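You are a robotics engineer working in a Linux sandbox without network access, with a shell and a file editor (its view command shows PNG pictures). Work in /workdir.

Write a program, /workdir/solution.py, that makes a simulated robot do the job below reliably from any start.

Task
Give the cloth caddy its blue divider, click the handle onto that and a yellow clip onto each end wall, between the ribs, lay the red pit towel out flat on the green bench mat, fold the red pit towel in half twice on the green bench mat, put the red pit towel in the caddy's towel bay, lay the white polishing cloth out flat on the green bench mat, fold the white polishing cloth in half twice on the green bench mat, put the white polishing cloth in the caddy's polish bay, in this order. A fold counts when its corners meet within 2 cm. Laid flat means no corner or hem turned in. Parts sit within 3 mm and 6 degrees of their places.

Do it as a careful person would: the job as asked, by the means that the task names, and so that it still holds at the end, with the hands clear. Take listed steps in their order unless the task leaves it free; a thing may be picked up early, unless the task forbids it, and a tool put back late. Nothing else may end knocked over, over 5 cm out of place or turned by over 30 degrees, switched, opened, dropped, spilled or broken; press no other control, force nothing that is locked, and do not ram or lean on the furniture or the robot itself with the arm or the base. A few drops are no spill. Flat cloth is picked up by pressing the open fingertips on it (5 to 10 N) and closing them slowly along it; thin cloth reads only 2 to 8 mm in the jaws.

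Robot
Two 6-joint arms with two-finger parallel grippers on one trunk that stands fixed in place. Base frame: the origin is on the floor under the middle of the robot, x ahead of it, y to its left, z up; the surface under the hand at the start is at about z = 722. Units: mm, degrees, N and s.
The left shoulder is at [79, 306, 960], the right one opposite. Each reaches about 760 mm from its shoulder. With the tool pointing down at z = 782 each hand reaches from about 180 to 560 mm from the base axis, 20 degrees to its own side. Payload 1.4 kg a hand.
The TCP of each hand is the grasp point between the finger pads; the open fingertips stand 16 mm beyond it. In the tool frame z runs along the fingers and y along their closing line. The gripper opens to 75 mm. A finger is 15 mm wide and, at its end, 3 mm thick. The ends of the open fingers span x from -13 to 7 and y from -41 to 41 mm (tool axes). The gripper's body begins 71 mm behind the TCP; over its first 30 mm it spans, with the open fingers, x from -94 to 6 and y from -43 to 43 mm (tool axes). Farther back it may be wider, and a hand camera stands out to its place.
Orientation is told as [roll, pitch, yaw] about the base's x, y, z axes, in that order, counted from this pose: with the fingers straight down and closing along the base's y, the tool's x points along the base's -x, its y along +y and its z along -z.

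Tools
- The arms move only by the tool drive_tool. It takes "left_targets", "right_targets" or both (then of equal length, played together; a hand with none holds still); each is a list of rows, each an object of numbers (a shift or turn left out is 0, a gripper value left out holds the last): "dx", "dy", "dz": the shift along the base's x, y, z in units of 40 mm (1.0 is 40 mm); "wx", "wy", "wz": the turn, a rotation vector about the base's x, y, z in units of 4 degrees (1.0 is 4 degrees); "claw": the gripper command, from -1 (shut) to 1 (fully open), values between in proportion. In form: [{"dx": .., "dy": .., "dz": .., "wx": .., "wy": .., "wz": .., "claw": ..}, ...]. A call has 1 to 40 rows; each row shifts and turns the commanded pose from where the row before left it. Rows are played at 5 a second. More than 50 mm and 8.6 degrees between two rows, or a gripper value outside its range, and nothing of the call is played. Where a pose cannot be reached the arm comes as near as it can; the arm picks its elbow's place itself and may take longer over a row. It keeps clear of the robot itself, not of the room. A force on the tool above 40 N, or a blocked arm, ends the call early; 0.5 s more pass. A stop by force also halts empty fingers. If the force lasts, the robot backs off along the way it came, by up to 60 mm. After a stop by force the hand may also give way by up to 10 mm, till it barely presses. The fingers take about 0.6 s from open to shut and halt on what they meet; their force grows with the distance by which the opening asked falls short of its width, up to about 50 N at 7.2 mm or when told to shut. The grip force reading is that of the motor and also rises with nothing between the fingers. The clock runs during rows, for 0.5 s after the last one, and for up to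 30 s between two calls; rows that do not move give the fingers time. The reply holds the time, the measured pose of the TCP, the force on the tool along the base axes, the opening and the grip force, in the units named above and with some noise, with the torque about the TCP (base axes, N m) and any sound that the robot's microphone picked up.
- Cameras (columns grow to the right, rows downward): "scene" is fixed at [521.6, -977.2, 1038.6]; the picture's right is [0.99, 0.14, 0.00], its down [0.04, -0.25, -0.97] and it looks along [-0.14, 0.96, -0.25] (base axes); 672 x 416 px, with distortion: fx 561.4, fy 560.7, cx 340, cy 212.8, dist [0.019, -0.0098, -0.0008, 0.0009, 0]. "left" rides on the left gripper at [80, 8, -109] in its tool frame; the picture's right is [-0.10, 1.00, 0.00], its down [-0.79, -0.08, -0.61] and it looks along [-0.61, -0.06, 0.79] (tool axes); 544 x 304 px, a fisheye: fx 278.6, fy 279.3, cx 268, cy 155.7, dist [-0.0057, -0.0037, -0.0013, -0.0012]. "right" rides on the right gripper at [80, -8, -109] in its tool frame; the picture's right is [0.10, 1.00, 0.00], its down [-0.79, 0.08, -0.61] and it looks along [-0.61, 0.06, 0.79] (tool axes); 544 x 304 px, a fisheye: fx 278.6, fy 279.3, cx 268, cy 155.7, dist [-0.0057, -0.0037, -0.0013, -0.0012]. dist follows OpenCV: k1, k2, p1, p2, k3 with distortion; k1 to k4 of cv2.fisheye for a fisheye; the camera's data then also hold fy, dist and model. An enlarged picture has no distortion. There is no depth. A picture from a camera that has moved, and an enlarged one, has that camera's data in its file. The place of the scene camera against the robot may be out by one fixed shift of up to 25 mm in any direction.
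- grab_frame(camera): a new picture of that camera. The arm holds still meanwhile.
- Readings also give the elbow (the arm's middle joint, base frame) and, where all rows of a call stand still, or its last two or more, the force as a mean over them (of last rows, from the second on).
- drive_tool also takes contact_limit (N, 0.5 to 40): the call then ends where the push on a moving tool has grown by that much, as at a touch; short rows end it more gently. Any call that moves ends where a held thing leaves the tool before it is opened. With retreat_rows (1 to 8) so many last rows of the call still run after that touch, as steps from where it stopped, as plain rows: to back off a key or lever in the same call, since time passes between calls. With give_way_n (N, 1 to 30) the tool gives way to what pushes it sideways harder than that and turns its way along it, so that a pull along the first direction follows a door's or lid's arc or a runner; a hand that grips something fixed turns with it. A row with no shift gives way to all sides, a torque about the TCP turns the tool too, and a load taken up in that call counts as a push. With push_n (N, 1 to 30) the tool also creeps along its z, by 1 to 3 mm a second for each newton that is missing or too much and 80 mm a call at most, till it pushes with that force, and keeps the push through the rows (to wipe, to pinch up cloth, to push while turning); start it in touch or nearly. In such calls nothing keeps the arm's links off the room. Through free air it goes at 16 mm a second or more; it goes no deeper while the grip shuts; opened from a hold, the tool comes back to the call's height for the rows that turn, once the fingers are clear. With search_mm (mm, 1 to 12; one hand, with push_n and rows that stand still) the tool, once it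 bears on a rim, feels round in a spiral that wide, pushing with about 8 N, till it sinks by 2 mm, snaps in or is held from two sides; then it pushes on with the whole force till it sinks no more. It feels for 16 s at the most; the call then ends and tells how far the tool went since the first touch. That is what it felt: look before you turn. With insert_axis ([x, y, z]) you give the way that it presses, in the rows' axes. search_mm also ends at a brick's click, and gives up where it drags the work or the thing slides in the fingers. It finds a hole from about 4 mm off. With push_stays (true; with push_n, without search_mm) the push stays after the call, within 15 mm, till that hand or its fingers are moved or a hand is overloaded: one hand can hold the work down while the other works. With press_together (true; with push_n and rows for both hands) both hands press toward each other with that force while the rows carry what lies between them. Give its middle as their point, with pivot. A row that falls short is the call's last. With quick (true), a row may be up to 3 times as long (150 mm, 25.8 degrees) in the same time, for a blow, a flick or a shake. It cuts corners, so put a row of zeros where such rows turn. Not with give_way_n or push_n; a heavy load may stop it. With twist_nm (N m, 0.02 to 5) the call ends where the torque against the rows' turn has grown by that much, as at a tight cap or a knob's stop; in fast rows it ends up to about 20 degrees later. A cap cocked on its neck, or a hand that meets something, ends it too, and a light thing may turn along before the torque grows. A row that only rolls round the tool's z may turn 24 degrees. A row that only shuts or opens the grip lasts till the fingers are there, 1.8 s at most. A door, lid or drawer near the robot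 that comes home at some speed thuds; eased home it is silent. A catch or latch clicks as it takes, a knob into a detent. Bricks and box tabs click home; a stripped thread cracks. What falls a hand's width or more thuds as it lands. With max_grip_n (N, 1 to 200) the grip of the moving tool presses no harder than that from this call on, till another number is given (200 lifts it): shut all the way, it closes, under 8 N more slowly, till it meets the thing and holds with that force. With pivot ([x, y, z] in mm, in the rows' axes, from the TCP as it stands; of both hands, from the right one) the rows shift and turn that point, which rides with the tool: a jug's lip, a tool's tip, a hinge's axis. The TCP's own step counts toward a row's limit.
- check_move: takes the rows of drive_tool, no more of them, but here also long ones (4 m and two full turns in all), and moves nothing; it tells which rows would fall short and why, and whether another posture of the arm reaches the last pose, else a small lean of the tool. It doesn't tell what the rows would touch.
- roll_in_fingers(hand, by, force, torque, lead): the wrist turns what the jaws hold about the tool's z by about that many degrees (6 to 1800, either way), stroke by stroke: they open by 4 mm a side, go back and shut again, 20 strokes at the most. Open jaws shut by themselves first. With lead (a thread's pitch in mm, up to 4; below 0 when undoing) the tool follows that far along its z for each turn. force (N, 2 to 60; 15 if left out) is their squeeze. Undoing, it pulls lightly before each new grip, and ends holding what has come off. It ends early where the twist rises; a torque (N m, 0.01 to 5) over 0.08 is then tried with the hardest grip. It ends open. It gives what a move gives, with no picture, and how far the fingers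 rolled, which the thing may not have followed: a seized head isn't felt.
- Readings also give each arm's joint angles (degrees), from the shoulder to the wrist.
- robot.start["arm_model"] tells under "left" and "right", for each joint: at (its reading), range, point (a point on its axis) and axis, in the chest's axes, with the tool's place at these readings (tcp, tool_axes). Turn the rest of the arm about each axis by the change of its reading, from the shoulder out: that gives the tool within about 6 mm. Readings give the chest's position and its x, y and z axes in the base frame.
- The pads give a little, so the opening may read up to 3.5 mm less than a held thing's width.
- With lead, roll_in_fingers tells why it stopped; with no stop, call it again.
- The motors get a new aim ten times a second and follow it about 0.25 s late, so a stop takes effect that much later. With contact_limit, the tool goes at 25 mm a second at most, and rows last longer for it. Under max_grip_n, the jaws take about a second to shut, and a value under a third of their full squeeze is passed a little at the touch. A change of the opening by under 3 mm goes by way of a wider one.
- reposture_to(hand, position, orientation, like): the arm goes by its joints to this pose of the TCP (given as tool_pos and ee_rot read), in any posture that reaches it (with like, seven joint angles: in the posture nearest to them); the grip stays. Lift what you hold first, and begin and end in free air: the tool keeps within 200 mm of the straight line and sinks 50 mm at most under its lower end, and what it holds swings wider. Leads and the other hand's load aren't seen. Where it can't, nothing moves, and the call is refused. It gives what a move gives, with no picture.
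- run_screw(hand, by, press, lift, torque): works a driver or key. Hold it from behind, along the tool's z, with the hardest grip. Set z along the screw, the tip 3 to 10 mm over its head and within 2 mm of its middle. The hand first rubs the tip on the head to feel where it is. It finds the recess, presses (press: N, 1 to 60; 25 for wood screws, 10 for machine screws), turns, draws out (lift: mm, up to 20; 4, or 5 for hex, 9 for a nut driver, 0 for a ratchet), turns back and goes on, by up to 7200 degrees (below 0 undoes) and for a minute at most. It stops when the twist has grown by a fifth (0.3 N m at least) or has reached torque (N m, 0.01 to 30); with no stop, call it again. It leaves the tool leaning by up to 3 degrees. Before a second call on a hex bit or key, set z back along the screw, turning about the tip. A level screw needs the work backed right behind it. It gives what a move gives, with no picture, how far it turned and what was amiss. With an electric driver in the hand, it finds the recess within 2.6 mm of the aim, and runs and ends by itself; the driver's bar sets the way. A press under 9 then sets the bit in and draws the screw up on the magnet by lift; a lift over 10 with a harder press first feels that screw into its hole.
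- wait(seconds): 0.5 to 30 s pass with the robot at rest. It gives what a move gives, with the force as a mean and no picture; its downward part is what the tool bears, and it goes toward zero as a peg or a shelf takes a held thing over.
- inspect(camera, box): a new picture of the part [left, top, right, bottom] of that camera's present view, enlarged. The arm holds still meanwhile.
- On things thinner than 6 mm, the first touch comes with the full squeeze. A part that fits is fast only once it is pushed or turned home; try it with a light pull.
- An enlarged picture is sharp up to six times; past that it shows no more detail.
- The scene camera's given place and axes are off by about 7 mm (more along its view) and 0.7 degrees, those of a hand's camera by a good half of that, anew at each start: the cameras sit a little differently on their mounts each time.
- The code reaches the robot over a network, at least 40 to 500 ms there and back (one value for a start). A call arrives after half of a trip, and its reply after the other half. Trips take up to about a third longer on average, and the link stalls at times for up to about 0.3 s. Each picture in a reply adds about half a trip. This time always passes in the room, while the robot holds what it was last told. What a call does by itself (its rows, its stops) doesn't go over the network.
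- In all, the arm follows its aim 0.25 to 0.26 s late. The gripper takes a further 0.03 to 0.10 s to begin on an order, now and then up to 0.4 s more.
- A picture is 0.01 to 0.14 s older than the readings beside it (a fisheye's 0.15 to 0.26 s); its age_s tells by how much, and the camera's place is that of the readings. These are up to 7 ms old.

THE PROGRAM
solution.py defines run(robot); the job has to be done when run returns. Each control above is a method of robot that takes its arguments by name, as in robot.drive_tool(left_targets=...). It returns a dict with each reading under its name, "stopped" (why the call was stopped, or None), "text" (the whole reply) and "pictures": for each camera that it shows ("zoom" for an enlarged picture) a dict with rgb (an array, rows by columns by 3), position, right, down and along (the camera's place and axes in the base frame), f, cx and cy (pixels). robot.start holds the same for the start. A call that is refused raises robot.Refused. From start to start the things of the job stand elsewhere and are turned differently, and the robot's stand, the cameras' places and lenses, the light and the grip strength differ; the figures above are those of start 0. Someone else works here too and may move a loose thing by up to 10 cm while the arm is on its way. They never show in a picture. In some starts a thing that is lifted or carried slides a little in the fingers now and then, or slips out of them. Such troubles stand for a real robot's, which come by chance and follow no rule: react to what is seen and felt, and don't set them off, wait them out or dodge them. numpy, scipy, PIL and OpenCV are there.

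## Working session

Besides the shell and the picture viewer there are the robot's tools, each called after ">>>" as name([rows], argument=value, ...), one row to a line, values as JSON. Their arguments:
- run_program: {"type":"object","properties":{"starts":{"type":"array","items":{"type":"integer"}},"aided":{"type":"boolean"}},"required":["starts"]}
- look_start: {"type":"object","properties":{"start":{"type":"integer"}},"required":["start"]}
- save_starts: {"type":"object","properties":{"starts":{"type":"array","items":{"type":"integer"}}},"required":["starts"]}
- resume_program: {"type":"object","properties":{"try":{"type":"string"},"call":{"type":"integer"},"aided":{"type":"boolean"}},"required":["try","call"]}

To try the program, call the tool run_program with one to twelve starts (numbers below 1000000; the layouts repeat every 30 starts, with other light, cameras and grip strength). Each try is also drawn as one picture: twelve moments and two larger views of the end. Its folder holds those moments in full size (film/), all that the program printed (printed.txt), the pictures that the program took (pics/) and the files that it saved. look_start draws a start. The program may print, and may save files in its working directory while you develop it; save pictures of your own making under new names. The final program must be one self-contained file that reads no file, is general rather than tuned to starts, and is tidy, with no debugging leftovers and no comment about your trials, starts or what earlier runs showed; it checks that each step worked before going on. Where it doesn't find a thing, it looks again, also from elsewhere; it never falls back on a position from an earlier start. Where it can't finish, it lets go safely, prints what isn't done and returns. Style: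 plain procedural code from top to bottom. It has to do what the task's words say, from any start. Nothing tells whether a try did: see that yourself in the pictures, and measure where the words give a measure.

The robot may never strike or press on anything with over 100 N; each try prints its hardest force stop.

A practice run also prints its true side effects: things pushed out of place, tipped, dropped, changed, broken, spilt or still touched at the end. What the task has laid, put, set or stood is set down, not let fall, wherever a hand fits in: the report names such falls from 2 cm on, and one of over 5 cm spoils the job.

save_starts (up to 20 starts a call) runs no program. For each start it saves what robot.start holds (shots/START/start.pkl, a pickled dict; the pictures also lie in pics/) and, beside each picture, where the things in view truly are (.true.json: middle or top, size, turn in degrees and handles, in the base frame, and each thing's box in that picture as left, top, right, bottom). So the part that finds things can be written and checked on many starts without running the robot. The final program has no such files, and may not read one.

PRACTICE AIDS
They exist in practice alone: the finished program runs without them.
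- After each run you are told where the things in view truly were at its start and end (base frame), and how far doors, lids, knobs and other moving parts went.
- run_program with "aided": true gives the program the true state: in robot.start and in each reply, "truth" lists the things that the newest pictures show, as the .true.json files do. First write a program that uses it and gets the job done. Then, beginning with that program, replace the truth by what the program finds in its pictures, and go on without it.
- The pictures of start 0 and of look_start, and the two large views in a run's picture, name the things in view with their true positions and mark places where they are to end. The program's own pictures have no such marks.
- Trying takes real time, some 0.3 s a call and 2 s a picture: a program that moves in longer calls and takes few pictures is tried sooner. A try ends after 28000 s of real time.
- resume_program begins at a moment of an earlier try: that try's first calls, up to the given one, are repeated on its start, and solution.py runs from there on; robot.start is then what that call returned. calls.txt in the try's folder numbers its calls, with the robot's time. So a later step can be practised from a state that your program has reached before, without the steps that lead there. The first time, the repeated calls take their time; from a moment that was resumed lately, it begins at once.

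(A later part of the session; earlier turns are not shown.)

>>> run_program(starts=[210,211,212,213,216,217,227,232,234,235,239,225], aided=true)

```text
start 210: the program ran to its end; ended at 553 s after 476 calls; force stops 0; side effects: none; picture: runs/022_start210/film.png
truly, at the start (base frame, mm): blue divider middle [625.0, -100.0, 757.0], turned -90.0 degrees; carrying handle middle [335.0, 93.0, 736.0], turned -90.0 degrees; yellow label clip middle [412.0, 131.0, 735.0], turned -90.0 degrees; yellow label clip middle [426.0, 54.0, 735.0], turned 91.0 degrees; red pit towel middle [673.0, -449.0, 739.0], its own corners [[630.0, -424.0, 725.0], [612.0, -538.0, 728.0], [759.0, -399.0, 725.0], [642.0, -322.0, 726.0]], 40% lying open; green bench mat top [435.0, -175.0, 724.0], turned -90.0 degrees; caddy's towel bay top [549.0, 93.0, 726.0], turned -90.0 degrees; white polishing cloth middle [355.0, -444.0, 739.0], its own corners [[276.0, -385.0, 742.0], [272.0, -447.0, 736.0], [431.0, -481.0, 723.0], [404.0, -357.0, 723.0]], 25% lying open; caddy's polish bay top [371.0, 93.0, 726.0], turned -90.0 degrees; green club t-shirt middle [417.0, 357.0, 748.0], its own corners (two of the hem, then the upper outer ends) [[524.0, 305.0, 724.0], [429.0, 400.0, 724.0], [426.0, 369.0, 728.0], [461.0, 268.0, 723.0]], the middle of its top edge [351.0, 372.0, 726.0], 22% lying open; folded blue t-shirt middle [688.0, 364.0, 753.0], turned -89.0 degrees; folded blue t-shirt middle [685.0, 368.0, 732.0], turned -91.0 degrees; cloth caddy middle [460.0, 93.0, 744.0], turned -90.0 degrees
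truly, at the end (base frame, mm): blue divider middle [459.0, 94.0, 757.0], turned -90.0 degrees; carrying handle middle [459.0, 94.0, 788.0], turned -90.0 degrees; yellow label clip middle [282.0, 93.0, 761.0], turned -90.0 degrees; yellow label clip middle [637.0, 94.0, 761.0], turned 91.0 degrees; red pit towel middle [673.0, -449.0, 739.0], its own corners [[630.0, -424.0, 725.0], [612.0, -538.0, 728.0], [759.0, -399.0, 725.0], [642.0, -322.0, 726.0]], 40% lying open; green bench mat top [435.0, -175.0, 724.0], turned -90.0 degrees; caddy's towel bay top [549.0, 94.0, 726.0], turned -90.0 degrees; white polishing cloth middle [355.0, -444.0, 739.0], its own corners [[276.0, -385.0, 742.0], [272.0, -447.0, 736.0], [431.0, -481.0, 723.0], [404.0, -357.0, 723.0]], 25% lying open; caddy's polish bay top [371.0, 93.0, 726.0], turned -90.0 degrees; cloth caddy middle [460.0, 94.0, 744.0], turned -90.0 degrees; green club t-shirt middle [417.0, 357.0, 748.0], its own corners (two of the hem, then the upper outer ends) [[524.0, 305.0, 724.0], [429.0, 400.0, 724.0], [426.0, 369.0, 728.0], [461.0, 268.0, 723.0]], the middle of its top edge [351.0, 372.0, 726.0], 22% lying open; folded blue t-shirt middle [688.0, 364.0, 753.0], turned -89.0 degrees; folded blue t-shirt middle [685.0, 368.0, 732.0], turned -91.0 degrees

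start 211: the program ran to its end; ended at 504 s after 307 calls; force stops 0; side effects: none; picture: runs/022_start211/film.png
truly, at the start (base frame, mm): blue divider middle [575.0, -150.0, 757.0], turned -90.0 degrees; carrying handle middle [285.0, 43.0, 736.0], turned -90.0 degrees; yellow label clip middle [347.0, 64.0, 735.0], turned 147.0 degrees; yellow label clip middle [362.0, 5.0, 735.0], turned -90.0 degrees; red pit towel middle [607.0, -461.0, 740.0], its own corners [[580.0, -412.0, 726.0], [517.0, -519.0, 725.0], [729.0, -518.0, 727.0], [652.0, -340.0, 726.0]], 44% lying open; green bench mat top [385.0, -225.0, 724.0], turned -90.0 degrees; caddy's towel bay top [499.0, 43.0, 726.0], turned -90.0 degrees; white polishing cloth middle [372.0, -488.0, 737.0], its own corners [[312.0, -423.0, 723.0], [294.0, -476.0, 736.0], [440.0, -542.0, 723.0], [450.0, -437.0, 723.0]], 26% lying open; caddy's polish bay top [321.0, 43.0, 726.0], turned -90.0 degrees; green club t-shirt middle [368.0, 306.0, 748.0], its own corners (two of the hem, then the upper outer ends) [[474.0, 255.0, 724.0], [379.0, 350.0, 724.0], [376.0, 319.0, 728.0], [411.0, 217.0, 723.0]], the middle of its top edge [302.0, 322.0, 726.0], 22% lying open; folded blue t-shirt middle [638.0, 314.0, 753.0], turned -89.0 degrees; folded blue t-shirt middle [635.0, 317.0, 732.0], turned -91.0 degrees; cloth caddy middle [410.0, 43.0, 744.0], turned -90.0 degrees
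truly, at the end (base frame, mm): blue divider middle [410.0, 42.0, 757.0], turned -90.0 degrees; carrying handle middle [410.0, 42.0, 788.0], turned -90.0 degrees; yellow label clip middle [233.0, 42.0, 761.0], turned -90.0 degrees; yellow label clip middle [588.0, 43.0, 761.0], turned -90.0 degrees; red pit towel middle [607.0, -461.0, 740.0], its own corners [[580.0, -412.0, 726.0], [517.0, -519.0, 725.0], [729.0, -518.0, 727.0], [652.0, -340.0, 726.0]], 44% lying open; green bench mat top [385.0, -225.0, 724.0], turned -90.0 degrees; caddy's towel bay top [499.0, 43.0, 726.0], turned -90.0 degrees; white polishing cloth middle [372.0, -488.0, 737.0], its own corners [[312.0, -423.0, 723.0], [294.0, -476.0, 736.0], [440.0, -542.0, 723.0], [450.0, -437.0, 723.0]], 26% lying open; caddy's polish bay top [321.0, 42.0, 726.0], turned -90.0 degrees; cloth caddy middle [410.0, 42.0, 744.0], turned -90.0 degrees; green club t-shirt middle [368.0, 306.0, 748.0], its own corners (two of the hem, then the upper outer ends) [[474.0, 255.0, 724.0], [379.0, 350.0, 724.0], [376.0, 319.0, 728.0], [411.0, 217.0, 723.0]], the middle of its top edge [302.0, 322.0, 726.0], 22% lying open; folded blue t-shirt middle [638.0, 314.0, 753.0], turned -89.0 degrees; folded blue t-shirt middle [635.0, 317.0, 732.0], turned -91.0 degrees

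start 212: the program ran to its end; ended at 545 s after 383 calls; force stops 0; side effects: none; picture: runs/022_start212/film.png
truly, at the start (base frame, mm): blue divider middle [625.0, -100.0, 757.0], turned -90.0 degrees; carrying handle middle [360.0, 104.0, 736.0], turned -96.0 degrees; yellow label clip middle [412.0, 131.0, 735.0], turned -90.0 degrees; yellow label clip middle [412.0, 55.0, 735.0], turned -90.0 degrees; red pit towel middle [631.0, -401.0, 735.0], its own corners [[546.0, -362.0, 725.0], [526.0, -452.0, 729.0], [730.0, -437.0, 725.0], [709.0, -269.0, 727.0]], 54% lying open; green bench mat top [435.0, -175.0, 724.0], turned -90.0 degrees; caddy's towel bay top [549.0, 93.0, 726.0], turned -90.0 degrees; white polishing cloth middle [337.0, -420.0, 741.0], its own corners [[248.0, -371.0, 738.0], [260.0, -432.0, 737.0], [400.0, -450.0, 723.0], [383.0, -341.0, 723.0]], 24% lying open; caddy's polish bay top [371.0, 93.0, 726.0], turned -90.0 degrees; green club t-shirt middle [418.0, 356.0, 748.0], its own corners (two of the hem, then the upper outer ends) [[524.0, 305.0, 724.0], [429.0, 400.0, 724.0], [426.0, 369.0, 728.0], [461.0, 267.0, 723.0]], the middle of its top edge [352.0, 372.0, 726.0], 22% lying open; folded blue t-shirt middle [688.0, 364.0, 753.0], turned -89.0 degrees; folded blue t-shirt middle [685.0, 367.0, 732.0], turned -91.0 degrees; cloth caddy middle [460.0, 93.0, 744.0], turned -90.0 degrees
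truly, at the end (base frame, mm): blue divider middle [461.0, 93.0, 757.0], turned -90.0 degrees; carrying handle middle [461.0, 93.0, 788.0], turned -90.0 degrees; yellow label clip middle [284.0, 93.0, 761.0], turned -91.0 degrees; yellow label clip middle [639.0, 93.0, 761.0], turned -90.0 degrees; red pit towel middle [631.0, -401.0, 735.0], its own corners [[546.0, -362.0, 725.0], [526.0, -452.0, 729.0], [730.0, -437.0, 725.0], [709.0, -269.0, 727.0]], 54% lying open; green bench mat top [435.0, -175.0, 724.0], turned -90.0 degrees; caddy's towel bay top [550.0, 93.0, 726.0], turned -90.0 degrees; white polishing cloth middle [337.0, -420.0, 741.0], its own corners [[248.0, -371.0, 738.0], [260.0, -432.0, 737.0], [400.0, -450.0, 723.0], [383.0, -341.0, 723.0]], 24% lying open; caddy's polish bay top [372.0, 93.0, 726.0], turned -90.0 degrees; cloth caddy middle [461.0, 93.0, 744.0], turned -90.0 degrees; green club t-shirt middle [418.0, 356.0, 748.0], its own corners (two of the hem, then the upper outer ends) [[524.0, 305.0, 724.0], [429.0, 400.0, 724.0], [426.0, 369.0, 728.0], [461.0, 267.0, 723.0]], the middle of its top edge [352.0, 372.0, 726.0], 22% lying open; folded blue t-shirt middle [688.0, 364.0, 753.0], turned -89.0 degrees; folded blue t-shirt middle [685.0, 367.0, 732.0], turned -91.0 degrees

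start 213: the program did not end by itself; ended at 604 s after 517 calls; force stops 0; side effects: caddy clip is still touched; picture: runs/022_start213/film.png
truly, at the start (base frame, mm): blue divider middle [575.0, -150.0, 757.0], turned -90.0 degrees; carrying handle middle [285.0, 43.0, 736.0], turned -90.0 degrees; yellow label clip middle [362.0, 81.0, 735.0], turned -90.0 degrees; yellow label clip middle [377.0, -8.0, 735.0], turned -49.0 degrees; red pit towel middle [543.0, -477.0, 737.0], its own corners [[452.0, -440.0, 725.0], [441.0, -527.0, 730.0], [644.0, -511.0, 725.0], [623.0, -349.0, 727.0]], 52% lying open; green bench mat top [385.0, -225.0, 724.0], turned -90.0 degrees; caddy's towel bay top [499.0, 43.0, 726.0], turned -90.0 degrees; white polishing cloth middle [320.0, -480.0, 740.0], its own corners [[242.0, -424.0, 723.0], [245.0, -488.0, 739.0], [408.0, -521.0, 723.0], [392.0, -417.0, 741.0]], 27% lying open; caddy's polish bay top [321.0, 43.0, 726.0], turned -90.0 degrees; cloth caddy middle [410.0, 43.0, 744.0], turned -90.0 degrees; green club t-shirt middle [368.0, 306.0, 748.0], its own corners (two of the hem, then the upper outer ends) [[474.0, 255.0, 724.0], [379.0, 350.0, 724.0], [376.0, 319.0, 728.0], [411.0, 217.0, 723.0]], the middle of its top edge [302.0, 322.0, 726.0], 22% lying open
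truly, at the end (base frame, mm): blue divider middle [410.0, 42.0, 757.0], turned -90.0 degrees; carrying handle middle [410.0, 42.0, 788.0], turned -90.0 degrees; yellow label clip middle [233.0, 43.0, 761.0], turned 91.0 degrees; yellow label clip middle [589.0, 42.0, 781.0], turned -89.0 degrees; red pit towel middle [543.0, -477.0, 737.0], its own corners [[452.0, -440.0, 725.0], [441.0, -527.0, 730.0], [644.0, -511.0, 725.0], [623.0, -349.0, 727.0]], 52% lying open; green bench mat top [385.0, -225.0, 724.0], turned -90.0 degrees; caddy's towel bay top [499.0, 43.0, 726.0], turned -90.0 degrees; white polishing cloth middle [320.0, -480.0, 740.0], its own corners [[242.0, -424.0, 723.0], [245.0, -488.0, 739.0], [408.0, -521.0, 723.0], [392.0, -417.0, 741.0]], 27% lying open; caddy's polish bay top [321.0, 43.0, 726.0], turned -90.0 degrees; cloth caddy middle [410.0, 43.0, 744.0], turned -90.0 degrees; folded blue t-shirt middle [638.0, 314.0, 753.0], turned -89.0 degrees; folded blue t-shirt middle [635.0, 317.0, 732.0], turned -91.0 degrees; green club t-shirt middle [368.0, 306.0, 748.0], its own corners (two of the hem, then the upper outer ends) [[474.0, 255.0, 724.0], [379.0, 350.0, 724.0], [376.0, 319.0, 728.0], [411.0, 217.0, 723.0]], the middle of its top edge [302.0, 322.0, 726.0], 22% lying open

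start 216: the program did not end by itself; ended at 609 s after 530 calls; force stops 0; side effects: caddy handle is still touched; picture: runs/022_start216/film.png
truly, at the start (base frame, mm): blue divider middle [625.0, -150.0, 757.0], turned -90.0 degrees; carrying handle middle [352.0, 33.0, 736.0], turned -176.0 degrees; yellow label clip middle [412.0, 81.0, 735.0], turned -90.0 degrees; yellow label clip middle [412.0, 5.0, 735.0], turned -90.0 degrees; red pit towel middle [654.0, -497.0, 740.0], its own corners [[597.0, -468.0, 726.0], [591.0, -585.0, 728.0], [740.0, -446.0, 725.0], [619.0, -374.0, 726.0]], 38% lying open; green bench mat top [435.0, -225.0, 724.0], turned -90.0 degrees; caddy's towel bay top [549.0, 43.0, 726.0], turned -90.0 degrees; white polishing cloth middle [398.0, -493.0, 739.0], its own corners [[294.0, -452.0, 733.0], [331.0, -494.0, 743.0], [452.0, -508.0, 724.0], [461.0, -414.0, 736.0]], 24% lying open; caddy's polish bay top [371.0, 43.0, 726.0], turned -90.0 degrees; green club t-shirt middle [418.0, 306.0, 748.0], its own corners (two of the hem, then the upper outer ends) [[524.0, 255.0, 724.0], [429.0, 350.0, 724.0], [426.0, 319.0, 728.0], [461.0, 217.0, 723.0]], the middle of its top edge [352.0, 322.0, 726.0], 22% lying open; cloth caddy middle [460.0, 43.0, 744.0], turned -90.0 degrees; folded blue t-shirt middle [688.0, 314.0, 753.0], turned -89.0 degrees; folded blue t-shirt middle [685.0, 317.0, 732.0], turned -91.0 degrees
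truly, at the end (base frame, mm): blue divider middle [460.0, 42.0, 757.0], turned -90.0 degrees; carrying handle middle [467.0, 24.0, 803.0], turned 89.0 degrees; yellow label clip middle [412.0, 81.0, 735.0], turned -90.0 degrees; yellow label clip middle [412.0, 5.0, 735.0], turned -90.0 degrees; red pit towel middle [654.0, -497.0, 740.0], its own corners [[597.0, -468.0, 726.0], [591.0, -585.0, 728.0], [740.0, -446.0, 725.0], [619.0, -374.0, 726.0]], 38% lying open; green bench mat top [435.0, -225.0, 724.0], turned -90.0 degrees; caddy's towel bay top [549.0, 43.0, 726.0], turned -90.0 degrees; white polishing cloth middle [398.0, -493.0, 739.0], its own corners [[294.0, -452.0, 733.0], [331.0, -494.0, 743.0], [452.0, -508.0, 724.0], [461.0, -414.0, 736.0]], 24% lying open; caddy's polish bay top [371.0, 43.0, 726.0], turned -90.0 degrees; cloth caddy middle [460.0, 43.0, 744.0], turned -90.0 degrees; green club t-shirt middle [418.0, 306.0, 748.0], its own corners (two of the hem, then the upper outer ends) [[524.0, 255.0, 724.0], [429.0, 350.0, 724.0], [426.0, 319.0, 728.0], [461.0, 217.0, 723.0]], the middle of its top edge [352.0, 322.0, 726.0], 22% lying open; folded blue t-shirt middle [688.0, 314.0, 753.0], turned -89.0 degrees; folded blue t-shirt middle [685.0, 317.0, 732.0], turned -91.0 degrees

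start 217: the program did not end by itself; ended at 610 s after 504 calls; force stops 0; side effects: none; picture: runs/022_start217/film.png
truly, at the start (base frame, mm): blue divider middle [575.0, -100.0, 757.0], turned -90.0 degrees; carrying handle middle [288.0, 76.0, 736.0], turned -16.0 degrees; yellow label clip middle [363.0, 91.0, 735.0], turned -122.0 degrees; yellow label clip middle [368.0, 32.0, 735.0], turned -1.0 degrees; red pit towel middle [593.0, -452.0, 738.0], its own corners [[523.0, -432.0, 725.0], [518.0, -536.0, 731.0], [710.0, -531.0, 726.0], [622.0, -299.0, 726.0]], 51% lying open; green bench mat top [385.0, -175.0, 724.0], turned -90.0 degrees; caddy's towel bay top [499.0, 93.0, 726.0], turned -90.0 degrees; white polishing cloth middle [303.0, -438.0, 738.0], its own corners [[223.0, -394.0, 727.0], [225.0, -476.0, 737.0], [374.0, -443.0, 723.0], [337.0, -344.0, 723.0]], 27% lying open; caddy's polish bay top [321.0, 93.0, 726.0], turned -90.0 degrees; green club t-shirt middle [368.0, 356.0, 748.0], its own corners (two of the hem, then the upper outer ends) [[474.0, 305.0, 724.0], [379.0, 400.0, 724.0], [376.0, 369.0, 728.0], [411.0, 267.0, 723.0]], the middle of its top edge [302.0, 372.0, 726.0], 22% lying open; folded blue t-shirt middle [638.0, 364.0, 753.0], turned -89.0 degrees; folded blue t-shirt middle [635.0, 367.0, 732.0], turned -91.0 degrees; cloth caddy middle [410.0, 93.0, 744.0], turned -90.0 degrees
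truly, at the end (base frame, mm): blue divider middle [410.0, 93.0, 757.0], turned -90.0 degrees; carrying handle middle [410.0, 93.0, 788.0], turned -90.0 degrees; yellow label clip middle [233.0, 93.0, 761.0], turned -90.0 degrees; yellow label clip middle [368.0, 32.0, 735.0], turned -1.0 degrees; red pit towel middle [593.0, -452.0, 738.0], its own corners [[523.0, -432.0, 725.0], [518.0, -536.0, 731.0], [710.0, -531.0, 726.0], [622.0, -299.0, 726.0]], 51% lying open; green bench mat top [385.0, -175.0, 724.0], turned -90.0 degrees; caddy's towel bay top [499.0, 93.0, 726.0], turned -90.0 degrees; white polishing cloth middle [303.0, -438.0, 738.0], its own corners [[223.0, -394.0, 727.0], [225.0, -476.0, 737.0], [374.0, -443.0, 723.0], [337.0, -344.0, 723.0]], 27% lying open; caddy's polish bay top [321.0, 93.0, 726.0], turned -90.0 degrees; cloth caddy middle [410.0, 93.0, 744.0], turned -90.0 degrees; green club t-shirt middle [368.0, 356.0, 748.0], its own corners (two of the hem, then the upper outer ends) [[474.0, 305.0, 724.0], [379.0, 400.0, 724.0], [376.0, 369.0, 728.0], [411.0, 267.0, 723.0]], the middle of its top edge [302.0, 372.0, 726.0], 22% lying open

start 227: the program ran to its end; ended at 52 s after 30 calls; force stops 0; side effects: none; picture: runs/022_start227/film.png
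truly, at the start (base frame, mm): blue divider middle [675.0, -100.0, 757.0], turned -90.0 degrees; carrying handle middle [385.0, 93.0, 736.0], turned -90.0 degrees; yellow label clip middle [444.0, 110.0, 735.0], turned 76.0 degrees; yellow label clip middle [444.0, 49.0, 735.0], turned -61.0 degrees; red pit towel middle [667.0, -418.0, 738.0], its own corners [[597.0, -383.0, 725.0], [585.0, -501.0, 727.0], [770.0, -434.0, 725.0], [707.0, -272.0, 727.0]], 47% lying open; green bench mat top [485.0, -175.0, 724.0], turned -90.0 degrees; caddy's towel bay top [599.0, 93.0, 726.0], turned -90.0 degrees; white polishing cloth middle [445.0, -463.0, 740.0], its own corners [[356.0, -418.0, 741.0], [363.0, -482.0, 737.0], [518.0, -490.0, 723.0], [494.0, -371.0, 723.0]], 26% lying open; caddy's polish bay top [421.0, 93.0, 726.0], turned -90.0 degrees; green club t-shirt middle [468.0, 356.0, 748.0], its own corners (two of the hem, then the upper outer ends) [[574.0, 305.0, 724.0], [479.0, 400.0, 724.0], [476.0, 369.0, 728.0], [511.0, 267.0, 723.0]], the middle of its top edge [402.0, 372.0, 726.0], 22% lying open; cloth caddy middle [510.0, 93.0, 744.0], turned -90.0 degrees
truly, at the end (base frame, mm): blue divider middle [675.0, -100.0, 757.0], turned -90.0 degrees; carrying handle middle [385.0, 93.0, 736.0], turned -90.0 degrees; yellow label clip middle [444.0, 110.0, 735.0], turned 76.0 degrees; yellow label clip middle [444.0, 49.0, 735.0], turned -61.0 degrees; red pit towel middle [667.0, -418.0, 738.0], its own corners [[597.0, -383.0, 725.0], [585.0, -501.0, 727.0], [770.0, -434.0, 725.0], [707.0, -272.0, 727.0]], 47% lying open; green bench mat top [485.0, -175.0, 724.0], turned -90.0 degrees; caddy's towel bay top [599.0, 93.0, 726.0], turned -90.0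 degrees; white polishing cloth middle [445.0, -463.0, 740.0], its own corners [[356.0, -418.0, 741.0], [363.0, -482.0, 737.0], [518.0, -490.0, 723.0], [494.0, -371.0, 723.0]], 26% lying open; caddy's polish bay top [421.0, 93.0, 726.0], turned -90.0 degrees; green club t-shirt middle [468.0, 356.0, 748.0], its own corners (two of the hem, then the upper outer ends) [[574.0, 305.0, 724.0], [479.0, 400.0, 724.0], [476.0, 369.0, 728.0], [511.0, 267.0, 723.0]], the middle of its top edge [402.0, 372.0, 726.0], 22% lying open; folded blue t-shirt middle [738.0, 364.0, 753.0], turned -89.0 degrees; folded blue t-shirt middle [735.0, 367.0, 732.0], turned -91.0 degrees; cloth caddy middle [510.0, 93.0, 744.0], turned -90.0 degrees

start 232: the program ran to its end; ended at 81 s after 49 calls; force stops 0; side effects: none; picture: runs/022_start232/film.png
truly, at the start (base frame, mm): blue divider middle [575.0, -100.0, 757.0], turned -90.0 degrees; carrying handle middle [257.0, 110.0, 736.0], turned -72.0 degrees; yellow label clip middle [362.0, 131.0, 735.0], turned -90.0 degrees; yellow label clip middle [366.0, 74.0, 735.0], turned 37.0 degrees; red pit towel middle [548.0, -412.0, 736.0], its own corners [[470.0, -382.0, 725.0], [464.0, -488.0, 728.0], [684.0, -469.0, 728.0], [582.0, -262.0, 726.0]], 55% lying open; green bench mat top [385.0, -175.0, 724.0], turned -90.0 degrees; caddy's towel bay top [499.0, 93.0, 726.0], turned -90.0 degrees; white polishing cloth middle [331.0, -421.0, 739.0], its own corners [[241.0, -374.0, 744.0], [254.0, -421.0, 737.0], [407.0, -455.0, 723.0], [379.0, -337.0, 726.0]], 24% lying open; caddy's polish bay top [321.0, 93.0, 726.0], turned -90.0 degrees; green club t-shirt middle [368.0, 356.0, 748.0], its own corners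 (two of the hem, then the upper outer ends) [[474.0, 305.0, 724.0], [379.0, 400.0, 724.0], [376.0, 369.0, 728.0], [411.0, 267.0, 723.0]], the middle of its top edge [302.0, 372.0, 726.0], 22% lying open; folded blue t-shirt middle [638.0, 364.0, 753.0], turned -89.0 degrees; folded blue t-shirt middle [635.0, 367.0, 732.0], turned -91.0 degrees; cloth caddy middle [410.0, 93.0, 744.0], turned -90.0 degrees
truly, at the end (base frame, mm): blue divider middle [575.0, -100.0, 757.0], turned -90.0 degrees; carrying handle middle [257.0, 110.0, 736.0], turned -72.0 degrees; yellow label clip middle [362.0, 131.0, 735.0], turned -90.0 degrees; yellow label clip middle [366.0, 74.0, 735.0], turned 37.0 degrees; red pit towel middle [548.0, -412.0, 736.0], its own corners [[470.0, -382.0, 725.0], [464.0, -488.0, 728.0], [684.0, -469.0, 728.0], [582.0, -262.0, 726.0]], 55% lying open; green bench mat top [385.0, -175.0, 724.0], turned -90.0 degrees; caddy's towel bay top [499.0, 93.0, 726.0], turned -90.0 degrees; white polishing cloth middle [331.0, -421.0, 739.0], its own corners [[241.0, -374.0, 744.0], [254.0, -421.0, 737.0], [407.0, -455.0, 723.0], [379.0, -337.0, 726.0]], 24% lying open; caddy's polish bay top [321.0, 93.0, 726.0], turned -90.0 degrees; cloth caddy middle [410.0, 93.0, 744.0], turned -90.0 degrees; green club t-shirt middle [368.0, 356.0, 748.0], its own corners (two of the hem, then the upper outer ends) [[474.0, 305.0, 724.0], [379.0, 400.0, 724.0], [376.0, 369.0, 728.0], [411.0, 267.0, 723.0]], the middle of its top edge [302.0, 372.0, 726.0], 22% lying open; folded blue t-shirt middle [638.0, 364.0, 753.0], turned -89.0 degrees; folded blue t-shirt middle [635.0, 367.0, 732.0], turned -91.0 degrees

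start 234: the program ran to its end; ended at 414 s after 280 calls; force stops 0; side effects: none; picture: runs/022_start234/film.png
truly, at the start (base frame, mm): blue divider middle [675.0, -100.0, 757.0], turned -90.0 degrees; carrying handle middle [385.0, 93.0, 736.0], turned -90.0 degrees; yellow label clip middle [462.0, 131.0, 735.0], turned -90.0 degrees; yellow label clip middle [467.0, 35.0, 735.0], turned -94.0 degrees; red pit towel middle [667.0, -427.0, 736.0], its own corners [[593.0, -379.0, 725.0], [561.0, -463.0, 725.0], [775.0, -454.0, 725.0], [749.0, -298.0, 727.0]], 51% lying open; green bench mat top [485.0, -175.0, 724.0], turned -90.0 degrees; caddy's towel bay top [599.0, 93.0, 726.0], turned -90.0 degrees; white polishing cloth middle [436.0, -417.0, 739.0], its own corners [[342.0, -370.0, 736.0], [352.0, -425.0, 737.0], [510.0, -450.0, 723.0], [478.0, -325.0, 726.0]], 27% lying open; caddy's polish bay top [421.0, 93.0, 726.0], turned -90.0 degrees; green club t-shirt middle [468.0, 356.0, 748.0], its own corners (two of the hem, then the upper outer ends) [[574.0, 305.0, 724.0], [479.0, 400.0, 724.0], [476.0, 369.0, 728.0], [511.0, 267.0, 723.0]], the middle of its top edge [402.0, 372.0, 726.0], 22% lying open; folded blue t-shirt middle [738.0, 364.0, 753.0], turned -89.0 degrees; folded blue t-shirt middle [735.0, 367.0, 732.0], turned -91.0 degrees; cloth caddy middle [510.0, 93.0, 744.0], turned -90.0 degrees
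truly, at the end (base frame, mm): blue divider middle [510.0, 92.0, 757.0], turned -90.0 degrees; carrying handle middle [510.0, 92.0, 788.0], turned -90.0 degrees; yellow label clip middle [333.0, 93.0, 761.0], turned -90.0 degrees; yellow label clip middle [396.0, -55.0, 733.0], turned -80.0 degrees; red pit towel middle [667.0, -427.0, 736.0], its own corners [[593.0, -379.0, 725.0], [561.0, -463.0, 725.0], [775.0, -454.0, 725.0], [749.0, -298.0, 727.0]], 51% lying open; green bench mat top [485.0, -175.0, 724.0], turned -90.0 degrees; caddy's towel bay top [599.0, 93.0, 726.0], turned -90.0 degrees; white polishing cloth middle [436.0, -417.0, 739.0], its own corners [[342.0, -370.0, 736.0], [352.0, -425.0, 737.0], [510.0, -450.0, 723.0], [478.0, -325.0, 726.0]], 27% lying open; caddy's polish bay top [421.0, 93.0, 726.0], turned -90.0 degrees; cloth caddy middle [510.0, 93.0, 744.0], turned -90.0 degrees; green club t-shirt middle [468.0, 356.0, 748.0], its own corners (two of the hem, then the upper outer ends) [[574.0, 305.0, 724.0], [479.0, 400.0, 724.0], [476.0, 369.0, 728.0], [511.0, 267.0, 723.0]], the middle of its top edge [402.0, 372.0, 726.0], 22% lying open; folded blue t-shirt middle [738.0, 364.0, 753.0], turned -89.0 degrees; folded blue t-shirt middle [735.0, 367.0, 732.0], turned -91.0 degrees

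start 235: the program did not end by itself; ended at 590 s after 567 calls; force stops 0; side effects: none; picture: runs/022_start235/film.png
truly, at the start (base frame, mm): blue divider middle [625.0, -200.0, 757.0], turned -90.0 degrees; carrying handle middle [346.0, -19.0, 736.0], turned -2.0 degrees; yellow label clip middle [412.0, 31.0, 735.0], turned -90.0 degrees; yellow label clip middle [412.0, -45.0, 735.0], turned -90.0 degrees; red pit towel middle [622.0, -510.0, 738.0], its own corners [[530.0, -505.0, 725.0], [543.0, -595.0, 731.0], [728.0, -509.0, 726.0], [676.0, -386.0, 726.0]], 47% lying open; green bench mat top [435.0, -275.0, 724.0], turned -90.0 degrees; caddy's towel bay top [549.0, -7.0, 726.0], turned -90.0 degrees; white polishing cloth middle [358.0, -521.0, 739.0], its own corners [[279.0, -474.0, 723.0], [274.0, -537.0, 733.0], [444.0, -552.0, 723.0], [451.0, -475.0, 735.0]], 25% lying open; caddy's polish bay top [371.0, -7.0, 726.0], turned -90.0 degrees; green club t-shirt middle [418.0, 256.0, 748.0], its own corners (two of the hem, then the upper outer ends) [[524.0, 205.0, 724.0], [429.0, 300.0, 724.0], [426.0, 269.0, 728.0], [461.0, 167.0, 723.0]], the middle of its top edge [352.0, 272.0, 726.0], 22% lying open; folded blue t-shirt middle [688.0, 264.0, 753.0], turned -89.0 degrees; folded blue t-shirt middle [685.0, 267.0, 732.0], turned -91.0 degrees; cloth caddy middle [460.0, -7.0, 744.0], turned -90.0 degrees
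truly, at the end (base frame, mm): blue divider middle [460.0, -8.0, 757.0], turned -90.0 degrees; carrying handle middle [460.0, -8.0, 788.0], turned -90.0 degrees; yellow label clip middle [412.0, 31.0, 735.0], turned -90.0 degrees; yellow label clip middle [412.0, -45.0, 735.0], turned -90.0 degrees; red pit towel middle [622.0, -510.0, 738.0], its own corners [[530.0, -505.0, 725.0], [543.0, -595.0, 731.0], [728.0, -509.0, 726.0], [676.0, -386.0, 726.0]], 47% lying open; green bench mat top [435.0, -275.0, 724.0], turned -90.0 degrees; caddy's towel bay top [549.0, -7.0, 726.0], turned -90.0 degrees; white polishing cloth middle [358.0, -521.0, 739.0], its own corners [[279.0, -474.0, 723.0], [274.0, -537.0, 733.0], [444.0, -552.0, 723.0], [451.0, -475.0, 735.0]], 25% lying open; caddy's polish bay top [371.0, -7.0, 726.0], turned -90.0 degrees; cloth caddy middle [460.0, -7.0, 744.0], turned -90.0 degrees; green club t-shirt middle [418.0, 256.0, 748.0], its own corners (two of the hem, then the upper outer ends) [[524.0, 205.0, 724.0], [429.0, 300.0, 724.0], [426.0, 269.0, 728.0], [461.0, 167.0, 723.0]], the middle of its top edge [352.0, 272.0, 726.0], 22% lying open; folded blue t-shirt middle [688.0, 264.0, 753.0], turned -89.0 degrees; folded blue t-shirt middle [685.0, 267.0, 732.0], turned -91.0 degrees

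start 239: the program ran to its end; ended at 676 s after 471 calls; force stops 0; side effects: none; picture: runs/022_start239/film.png
truly, at the start (base frame, mm): blue divider middle [675.0, -150.0, 757.0], turned -90.0 degrees; carrying handle middle [372.0, 44.0, 736.0], turned -93.0 degrees; yellow label clip middle [462.0, 81.0, 735.0], turned -90.0 degrees; yellow label clip middle [462.0, 5.0, 735.0], turned -90.0 degrees; red pit towel middle [635.0, -517.0, 739.0], its own corners [[559.0, -485.0, 725.0], [549.0, -585.0, 730.0], [741.0, -541.0, 725.0], [686.0, -376.0, 727.0]], 46% lying open; green bench mat top [485.0, -225.0, 724.0], turned -90.0 degrees; caddy's towel bay top [599.0, 43.0, 726.0], turned -90.0 degrees; white polishing cloth middle [416.0, -490.0, 740.0], its own corners [[330.0, -437.0, 746.0], [343.0, -491.0, 742.0], [487.0, -530.0, 723.0], [468.0, -404.0, 723.0]], 25% lying open; caddy's polish bay top [421.0, 43.0, 726.0], turned -90.0 degrees; green club t-shirt middle [467.0, 307.0, 748.0], its own corners (two of the hem, then the upper outer ends) [[574.0, 255.0, 724.0], [479.0, 350.0, 724.0], [476.0, 319.0, 728.0], [511.0, 218.0, 723.0]], the middle of its top edge [401.0, 322.0, 726.0], 22% lying open; folded blue t-shirt middle [738.0, 314.0, 753.0], turned -89.0 degrees; folded blue t-shirt middle [735.0, 318.0, 732.0], turned -91.0 degrees; cloth caddy middle [510.0, 43.0, 744.0], turned -90.0 degrees
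truly, at the end (base frame, mm): blue divider middle [510.0, 43.0, 757.0], turned -90.0 degrees; carrying handle middle [510.0, 43.0, 788.0], turned -91.0 degrees; yellow label clip middle [332.0, 43.0, 761.0], turned -91.0 degrees; yellow label clip middle [387.0, -115.0, 733.0], turned -80.0 degrees; red pit towel middle [635.0, -517.0, 739.0], its own corners [[559.0, -485.0, 725.0], [549.0, -585.0, 730.0], [741.0, -541.0, 725.0], [686.0, -376.0, 727.0]], 46% lying open; green bench mat top [485.0, -225.0, 724.0], turned -90.0 degrees; caddy's towel bay top [599.0, 43.0, 726.0], turned -90.0 degrees; white polishing cloth middle [416.0, -490.0, 740.0], its own corners [[330.0, -437.0, 746.0], [343.0, -491.0, 742.0], [487.0, -530.0, 723.0], [468.0, -404.0, 723.0]], 25% lying open; caddy's polish bay top [421.0, 43.0, 726.0], turned -90.0 degrees; cloth caddy middle [510.0, 43.0, 744.0], turned -90.0 degrees; green club t-shirt middle [467.0, 307.0, 748.0], its own corners (two of the hem, then the upper outer ends) [[574.0, 255.0, 724.0], [479.0, 350.0, 724.0], [476.0, 319.0, 728.0], [511.0, 218.0, 723.0]], the middle of its top edge [401.0, 322.0, 726.0], 22% lying open; folded blue t-shirt middle [738.0, 314.0, 753.0], turned -89.0 degrees; folded blue t-shirt middle [735.0, 318.0, 732.0], turned -91.0 degrees

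start 225: the program did not end by itself; ended at 658 s after 554 calls; force stops 0; side effects: caddy clip is still touched; picture: runs/022_start225/film.png
truly, at the start (base frame, mm): blue divider middle [575.0, -150.0, 757.0], turned -90.0 degrees; carrying handle middle [285.0, 43.0, 736.0], turned -90.0 degrees; yellow label clip middle [362.0, 81.0, 735.0], turned -90.0 degrees; yellow label clip middle [362.0, 5.0, 735.0], turned -90.0 degrees; red pit towel middle [612.0, -497.0, 738.0], its own corners [[539.0, -464.0, 725.0], [529.0, -577.0, 728.0], [720.0, -514.0, 725.0], [653.0, -353.0, 727.0]], 47% lying open; green bench mat top [385.0, -225.0, 724.0], turned -90.0 degrees; caddy's towel bay top [499.0, 43.0, 726.0], turned -90.0 degrees; white polishing cloth middle [380.0, -501.0, 741.0], its own corners [[289.0, -447.0, 742.0], [298.0, -520.0, 736.0], [468.0, -539.0, 723.0], [409.0, -410.0, 723.0]], 26% lying open; caddy's polish bay top [321.0, 43.0, 726.0], turned -90.0 degrees; green club t-shirt middle [367.0, 307.0, 748.0], its own corners (two of the hem, then the upper outer ends) [[474.0, 255.0, 724.0], [379.0, 350.0, 724.0], [376.0, 319.0, 728.0], [411.0, 218.0, 723.0]], the middle of its top edge [301.0, 322.0, 726.0], 22% lying open; folded blue t-shirt middle [638.0, 314.0, 753.0], turned -89.0 degrees; folded blue t-shirt middle [635.0, 318.0, 732.0], turned -91.0 degrees; cloth caddy middle [410.0, 43.0, 744.0], turned -90.0 degrees
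truly, at the end (base frame, mm): blue divider middle [410.0, 43.0, 757.0], turned -90.0 degrees; carrying handle middle [410.0, 43.0, 788.0], turned -90.0 degrees; yellow label clip middle [235.0, 39.0, 777.0], turned 91.0 degrees; yellow label clip middle [284.0, -123.0, 729.0], turned 175.0 degrees; red pit towel middle [612.0, -497.0, 738.0], its own corners [[539.0, -464.0, 725.0], [529.0, -577.0, 728.0], [720.0, -514.0, 725.0], [653.0, -353.0, 727.0]], 47% lying open; green bench mat top [385.0, -225.0, 724.0], turned -90.0 degrees; caddy's towel bay top [499.0, 43.0, 726.0], turned -90.0 degrees; white polishing cloth middle [380.0, -501.0, 741.0], its own corners [[289.0, -447.0, 742.0], [298.0, -520.0, 736.0], [468.0, -539.0, 723.0], [409.0, -410.0, 723.0]], 26% lying open; caddy's polish bay top [321.0, 43.0, 726.0], turned -90.0 degrees; cloth caddy middle [410.0, 43.0, 744.0], turned -90.0 degrees; green club t-shirt middle [367.0, 307.0, 748.0], its own corners (two of the hem, then the upper outer ends) [[474.0, 255.0, 724.0], [379.0, 350.0, 724.0], [376.0, 319.0, 728.0], [411.0, 218.0, 723.0]], the middle of its top edge [301.0, 322.0, 726.0], 22% lying open
```

```bash
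cd /workdir; for s in 210 211 212 213 216 217 227 232 234 235 239 225; do echo "#### $s"; grep -E "=====|EXC|Error|WATCH|END|carry" runs/022_start$s/log.txt | cut -c1-150; done
```

```text
#### 210
26 ===== surveyed 45.0
34 ===== divider 0 58.6
37 carry right divider cost 0.27 w 70.0 tilt 36.0 [ 0.0  2.3 13.8] [458.4  95.4 757.0]
102 ===== handle 0 145.2
107 carry left handle cost 0.0 w 20.0 tilt -0.0 [-3.0  0.0 -4.0] [459.6  95.5 788.0]
267 carry left handle cost 0.0 w 20.0 tilt -0.0 [-3.0  0.0 -4.0] [460.5  95.3 788.0]
300 ===== clip -1 361.5
305 carry left clip cost 1.31 w 11.0 tilt -0.0 [-3.0  0.0 -4.0] [283.4  95.0 761.0]
420 ===== clip 1 479.9
425 carry left clip cost 8.52 w 36.0 tilt 38.0 [0.0 2.5 3.3] [638.3  95.7 761.0]
476 END sim 552.0 real 893.82 cpu 10.6
#### 211
26 ===== surveyed 49.7
34 ===== divider 0 64.9
37 carry right divider cost 0.0 w 70.0 tilt 36.0 [ 0.0  2.3 13.8] [407.9  45.2 757.0]
103 carry right divider cost 0.0 w 70.0 tilt 36.0 [ 0.0  2.3 13.8] [410.2  45.2 757.0]
154 ===== handle 0 278.4
159 carry left handle cost 0.0 w 20.0 tilt -0.0 [-3.0  0.0 -4.0] [411.0  44.8 788.0]
208 ===== clip -1 349.9
213 carry left clip cost 2.75 w 36.0 tilt -0.0 [-0.0 -1.5  3.0] [233.6  45.9 761.0]
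262 ===== clip 1 434.1
267 carry left clip cost 6.3 w 36.0 tilt 34.0 [0.0 2.1 3.2] [588.4  44.1 761.0]
307 END sim 502.6 real 683.71 cpu 8.14
#### 212
26 ===== surveyed 47.7
34 ===== divider 0 61.9
37 carry right divider cost 0.0 w 70.0 tilt 36.0 [ 0.0  2.3 13.8] [458.6  92.4 757.0]
159 carry right divider cost 0.0 w 70.0 tilt 36.0 [ 0.0  2.3 13.8] [461.4  92.1 757.0]
249 ===== handle 0 356.6
254 carry left handle cost 0.0 w 20.0 tilt -0.0 [-3.0  0.0 -4.0] [462.0  92.7 788.0]
275 ===== clip -1 398.5
280 carry left clip cost 1.15 w 11.0 tilt -0.0 [-3.0  0.0 -4.0] [284.4  94.7 761.0]
330 ===== clip 1 467.6
335 carry left clip cost 6.35 w 36.0 tilt 36.0 [0.0 2.3 3.3] [638.8  91.5 761.0]
383 END sim 543.7 real 798.2 cpu 9.53
#### 213
26 ===== surveyed 41.3
34 ===== divider 0 53.9
37 carry right divider cost 0.0 w 70.0 tilt 36.0 [ 0.0  2.3 13.8] [409.5  41.4 757.0]
82 ===== handle 0 109.2
87 carry left handle cost 0.0 w 20.0 tilt -0.0 [-3.0  0.0 -4.0] [410.1  41.6 788.0]
138 ===== clip -1 166.1
143 carry left clip cost 1.64 w 11.0 tilt -0.0 [-3.0  0.0 -4.0] [ 293.6 -105.9  733.0]
143 carry left clip cost 2.75 w 36.0 tilt -0.0 [-0.0 -1.5  3.0] [232.7  42.9 761.0]
280 ===== clip 1 321.4
285 carry right clip cost 3.94 w 11.0 tilt -16.0 [ 3.9  0.0 -2.9] [ 293.6 -106.0  733.0]
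285 carry left clip cost 5.95 w 36.0 tilt 32.0 [0.0 1.9 3.1] [587.3  41.2 761.0]
299 carry right clip cost 5.51 w 11.0 tilt -16.0 [ 3.9  0.0 -2.9] [ 292.7 -106.2  733.0]
299 carry left clip cost 5.95 w 36.0 tilt 32.0 [0.0 1.9 3.1] [586.6  40.4 761.0]
323 carry right clip cost 4.4 w 11.0 tilt -16.0 [ 3.9  0.0 -2.9] [ 292.7 -106.3  733.0]
323 carry left clip cost 5.95 w 36.0 tilt 32.0 [0.0 1.9 3.1] [586.1  40.8 761.0]
515 WATCHDOG
#### 216
26 ===== surveyed 44.4
34 ===== divider 0 57.9
37 carry right divider cost 0.0 w 70.0 tilt 36.0 [ 0.0  2.3 13.8] [459.9  44.4 757.0]
86 ===== handle 0 123.2
91 carry left handle cost 0.8 w 20.0 tilt 8.0 [-1.9  0.0 -4.3] [460.4  44.3 788.0]
233 carry left handle cost 0.8 w 20.0 tilt 8.0 [-1.9  0.0 -4.3] [460.2  44.6 788.0]
384 carry left handle cost 0.8 w 20.0 tilt 8.0 [-1.9  0.0 -4.3] [460.1  45.0 788.0]
529 WATCHDOG
#### 217
26 ===== surveyed 45.2
38 ===== divider 0 68.4
41 carry right divider cost 0.0 w 70.0 tilt 36.0 [ 0.0  2.3 13.8] [409.9  91.3 757.0]
94 ===== handle 0 155.0
99 carry left handle cost 0.0 w 20.0 tilt -0.0 [-3.0  0.0 -4.0] [408.9  92.4 788.0]
253 carry left handle cost 0.0 w 20.0 tilt -0.0 [-3.0  0.0 -4.0] [408.7  92.1 788.0]
340 ===== clip -1 439.5
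345 carry left clip cost 11.56 w 11.0 tilt -0.0 [-3.0  0.0 -4.0] [231.6  93.0 761.0]
498 ===== clip 1 590.5
503 carry left clip cost 16.01 w 11.0 tilt 24.0 [-8.5  0.0 -4.5] [293.9 -56.3 733.0]
503 carry left clip cost 5.95 w 36.0 tilt 32.0 [0.0 1.9 3.1] [586.6  92.9 761.0]
503 WATCHDOG
#### 227
30 EXC Traceback (most recent call last):
    begin(robot);survey();log('===== surveyed',S['reply']['time_s'])
    raise RuntimeError(f'the {name} does not show as expected')
RuntimeError: the caddy does not show as expected
30 END sim 51.5 real 61.86 cpu 2.81
#### 232
26 ===== surveyed 45.7
49 EXC Traceback (most recent call last):
    raise RuntimeError(f'no loose {name} was found standing upright')
RuntimeError: no loose handle was found standing upright
49 END sim 80.9 real 103.87 cpu 3.15
#### 234
26 ===== surveyed 42.9
34 ===== divider 0 55.9
37 carry right divider cost 1.2 w 70.0 tilt 48.0 [ 0.0  3.9 14.4] [507.6  95.1 757.0]
84 ===== handle 0 114.9
89 carry left handle cost 1.58 w 20.0 tilt 8.0 [-1.9  0.0 -4.3] [508.8  95.3 788.0]
120 ===== clip -1 160.8
125 carry left clip cost 1.11 w 11.0 tilt -0.0 [-3.0  0.0 -4.0] [330.9  93.8 761.0]
198 ===== clip 1 244.3
203 carry right clip cost 7.23 w 11.0 tilt 24.0 [ 0.5  0.0 -4.5] [394.9 -53.2 733.0]
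203 carry left clip cost 12.69 w 36.0 tilt 52.0 [ 0.0 11.7 -2.0] [686.0  96.6 761.0]
231 carry left clip cost 12.76 w 36.0 tilt 52.0 [ 0.0 11.7 -2.0] [685.8  95.6 761.0]
245 carry left clip cost 12.75 w 36.0 tilt 52.0 [ 0.0 11.7 -2.0] [685.8  95.6 761.0]
259 carry left clip cost 12.72 w 36.0 tilt 52.0 [ 0.0 11.7 -2.0] [685.6  95.7 761.0]
273 carry left clip cost 12.71 w 36.0 tilt 52.0 [ 0.0 11.7 -2.0] [685.5  95.7 761.0]
280 EXC Traceback (most recent call last):
    log('=====',n,e,S['reply']['time_s']);mount(h,n,e)
    raise RuntimeError(f'the {name} could not be picked up and fitted')
RuntimeError: the clip could not be picked up and fitted
280 END sim 413.3 real 583.72 cpu 36.41
#### 235
26 ===== surveyed 42.6
34 ===== divider 0 55.6
37 carry right divider cost 0.0 w 70.0 tilt 36.0 [ 0.0  2.3 13.8] [461.4  -7.8 757.0]
139 ===== handle 0 155.5
144 carry left handle cost 1.63 w 20.0 tilt 16.0 [-0.7  0.0 -4.5] [462.2  -7.3 788.0]
316 carry left handle cost 1.64 w 20.0 tilt 16.0 [-0.7  0.0 -4.5] [463.0  -6.8 788.0]
489 carry left handle cost 1.66 w 20.0 tilt 16.0 [-0.7  0.0 -4.5] [463.5  -6.9 788.0]
560 ===== clip -1 577.0
565 carry left clip cost 1.11 w 11.0 tilt -0.0 [-3.0  0.0 -4.0] [286.2  -7.9 761.0]
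566 WATCHDOG
#### 239
29 ===== surveyed 49.2
41 ===== divider 0 73.3
44 carry right divider cost 1.39 w 70.0 tilt 48.0 [ 0.0  3.9 14.4] [510.4  46.5 757.0]
144 carry right divider cost 0.02 w 70.0 tilt 36.0 [ 0.0  2.3 13.8] [510.7  46.7 757.0]
212 ===== handle 0 301.1
221 carry left handle cost 2.13 w 20.0 tilt 16.0 [-0.7  0.0 -4.5] [510.8  47.0 788.0]
345 ===== clip -1 451.9
350 carry left clip cost 1.55 w 11.0 tilt -0.0 [-3.0  0.0 -4.0] [333.9  48.3 761.0]
386 ===== clip 1 506.2
391 carry left clip cost 5.95 w 36.0 tilt 32.0 [0.0 1.9 3.1] [ 395.3 -101.8  733.0]
391 carry left clip cost 15.22 w 36.0 tilt 54.0 [ 0.0 12.1 -1.6] [688.7  46.2 761.0]
422 carry left clip cost 15.24 w 36.0 tilt 54.0 [ 0.0 12.1 -1.6] [687.9  45.7 761.0]
436 carry left clip cost 15.25 w 36.0 tilt 54.0 [ 0.0 12.1 -1.6] [688.1  45.7 761.0]
450 carry left clip cost 15.09 w 36.0 tilt 54.0 [ 0.0 12.1 -1.6] [688.0  46.3 761.0]
464 carry left clip cost 15.13 w 36.0 tilt 54.0 [ 0.0 12.1 -1.6] [687.9  45.9 761.0]
471 EXC Traceback (most recent call last):
    log('=====',n,e,S['reply']['time_s']);mount(h,n,e)
    raise RuntimeError(f'the {name} could not be picked up and fitted')
RuntimeError: the clip could not be picked up and fitted
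471 END sim 675.7 real 934.05 cpu 33.23
#### 225
26 ===== surveyed 43.9
34 ===== divider 0 56.8
37 carry right divider cost 0.0 w 70.0 tilt 36.0 [ 0.0  2.3 13.8] [408.6  43.7 757.0]
115 ===== handle 0 162.9
120 carry left handle cost 0.0 w 20.0 tilt -0.0 [-3.0  0.0 -4.0] [409.8  43.5 788.0]
142 ===== clip -1 199.5
147 carry left clip cost 2.09 w 11.0 tilt -0.0 [-7.5  0.0 -4.0] [ 292.1 -104.1  733.0]
147 carry left clip cost 2.75 w 36.0 tilt -0.0 [-0.0 -1.5  3.0] [231.7  45.2 761.0]
171 carry left clip cost 2.46 w 11.0 tilt -0.0 [-3.0  0.0 -4.0] [ 292.5 -104.3  733.0]
171 carry left clip cost 2.75 w 36.0 tilt -0.0 [-0.0 -1.5  3.0] [231.9  45.6 761.0]
217 carry left clip cost 2.8 w 36.0 tilt -0.0 [-0.0 -1.5  3.0] [231.2  44.0 761.0]
239 carry left clip cost 5.58 w 36.0 tilt -0.0 [-0.0 -1.5  3.0] [231.2  43.8 761.0]
441 carry left clip cost 2.75 w 36.0 tilt -0.0 [-0.0 -1.5  3.0] [231.4  43.8 761.0]
553 WATCHDOG
```

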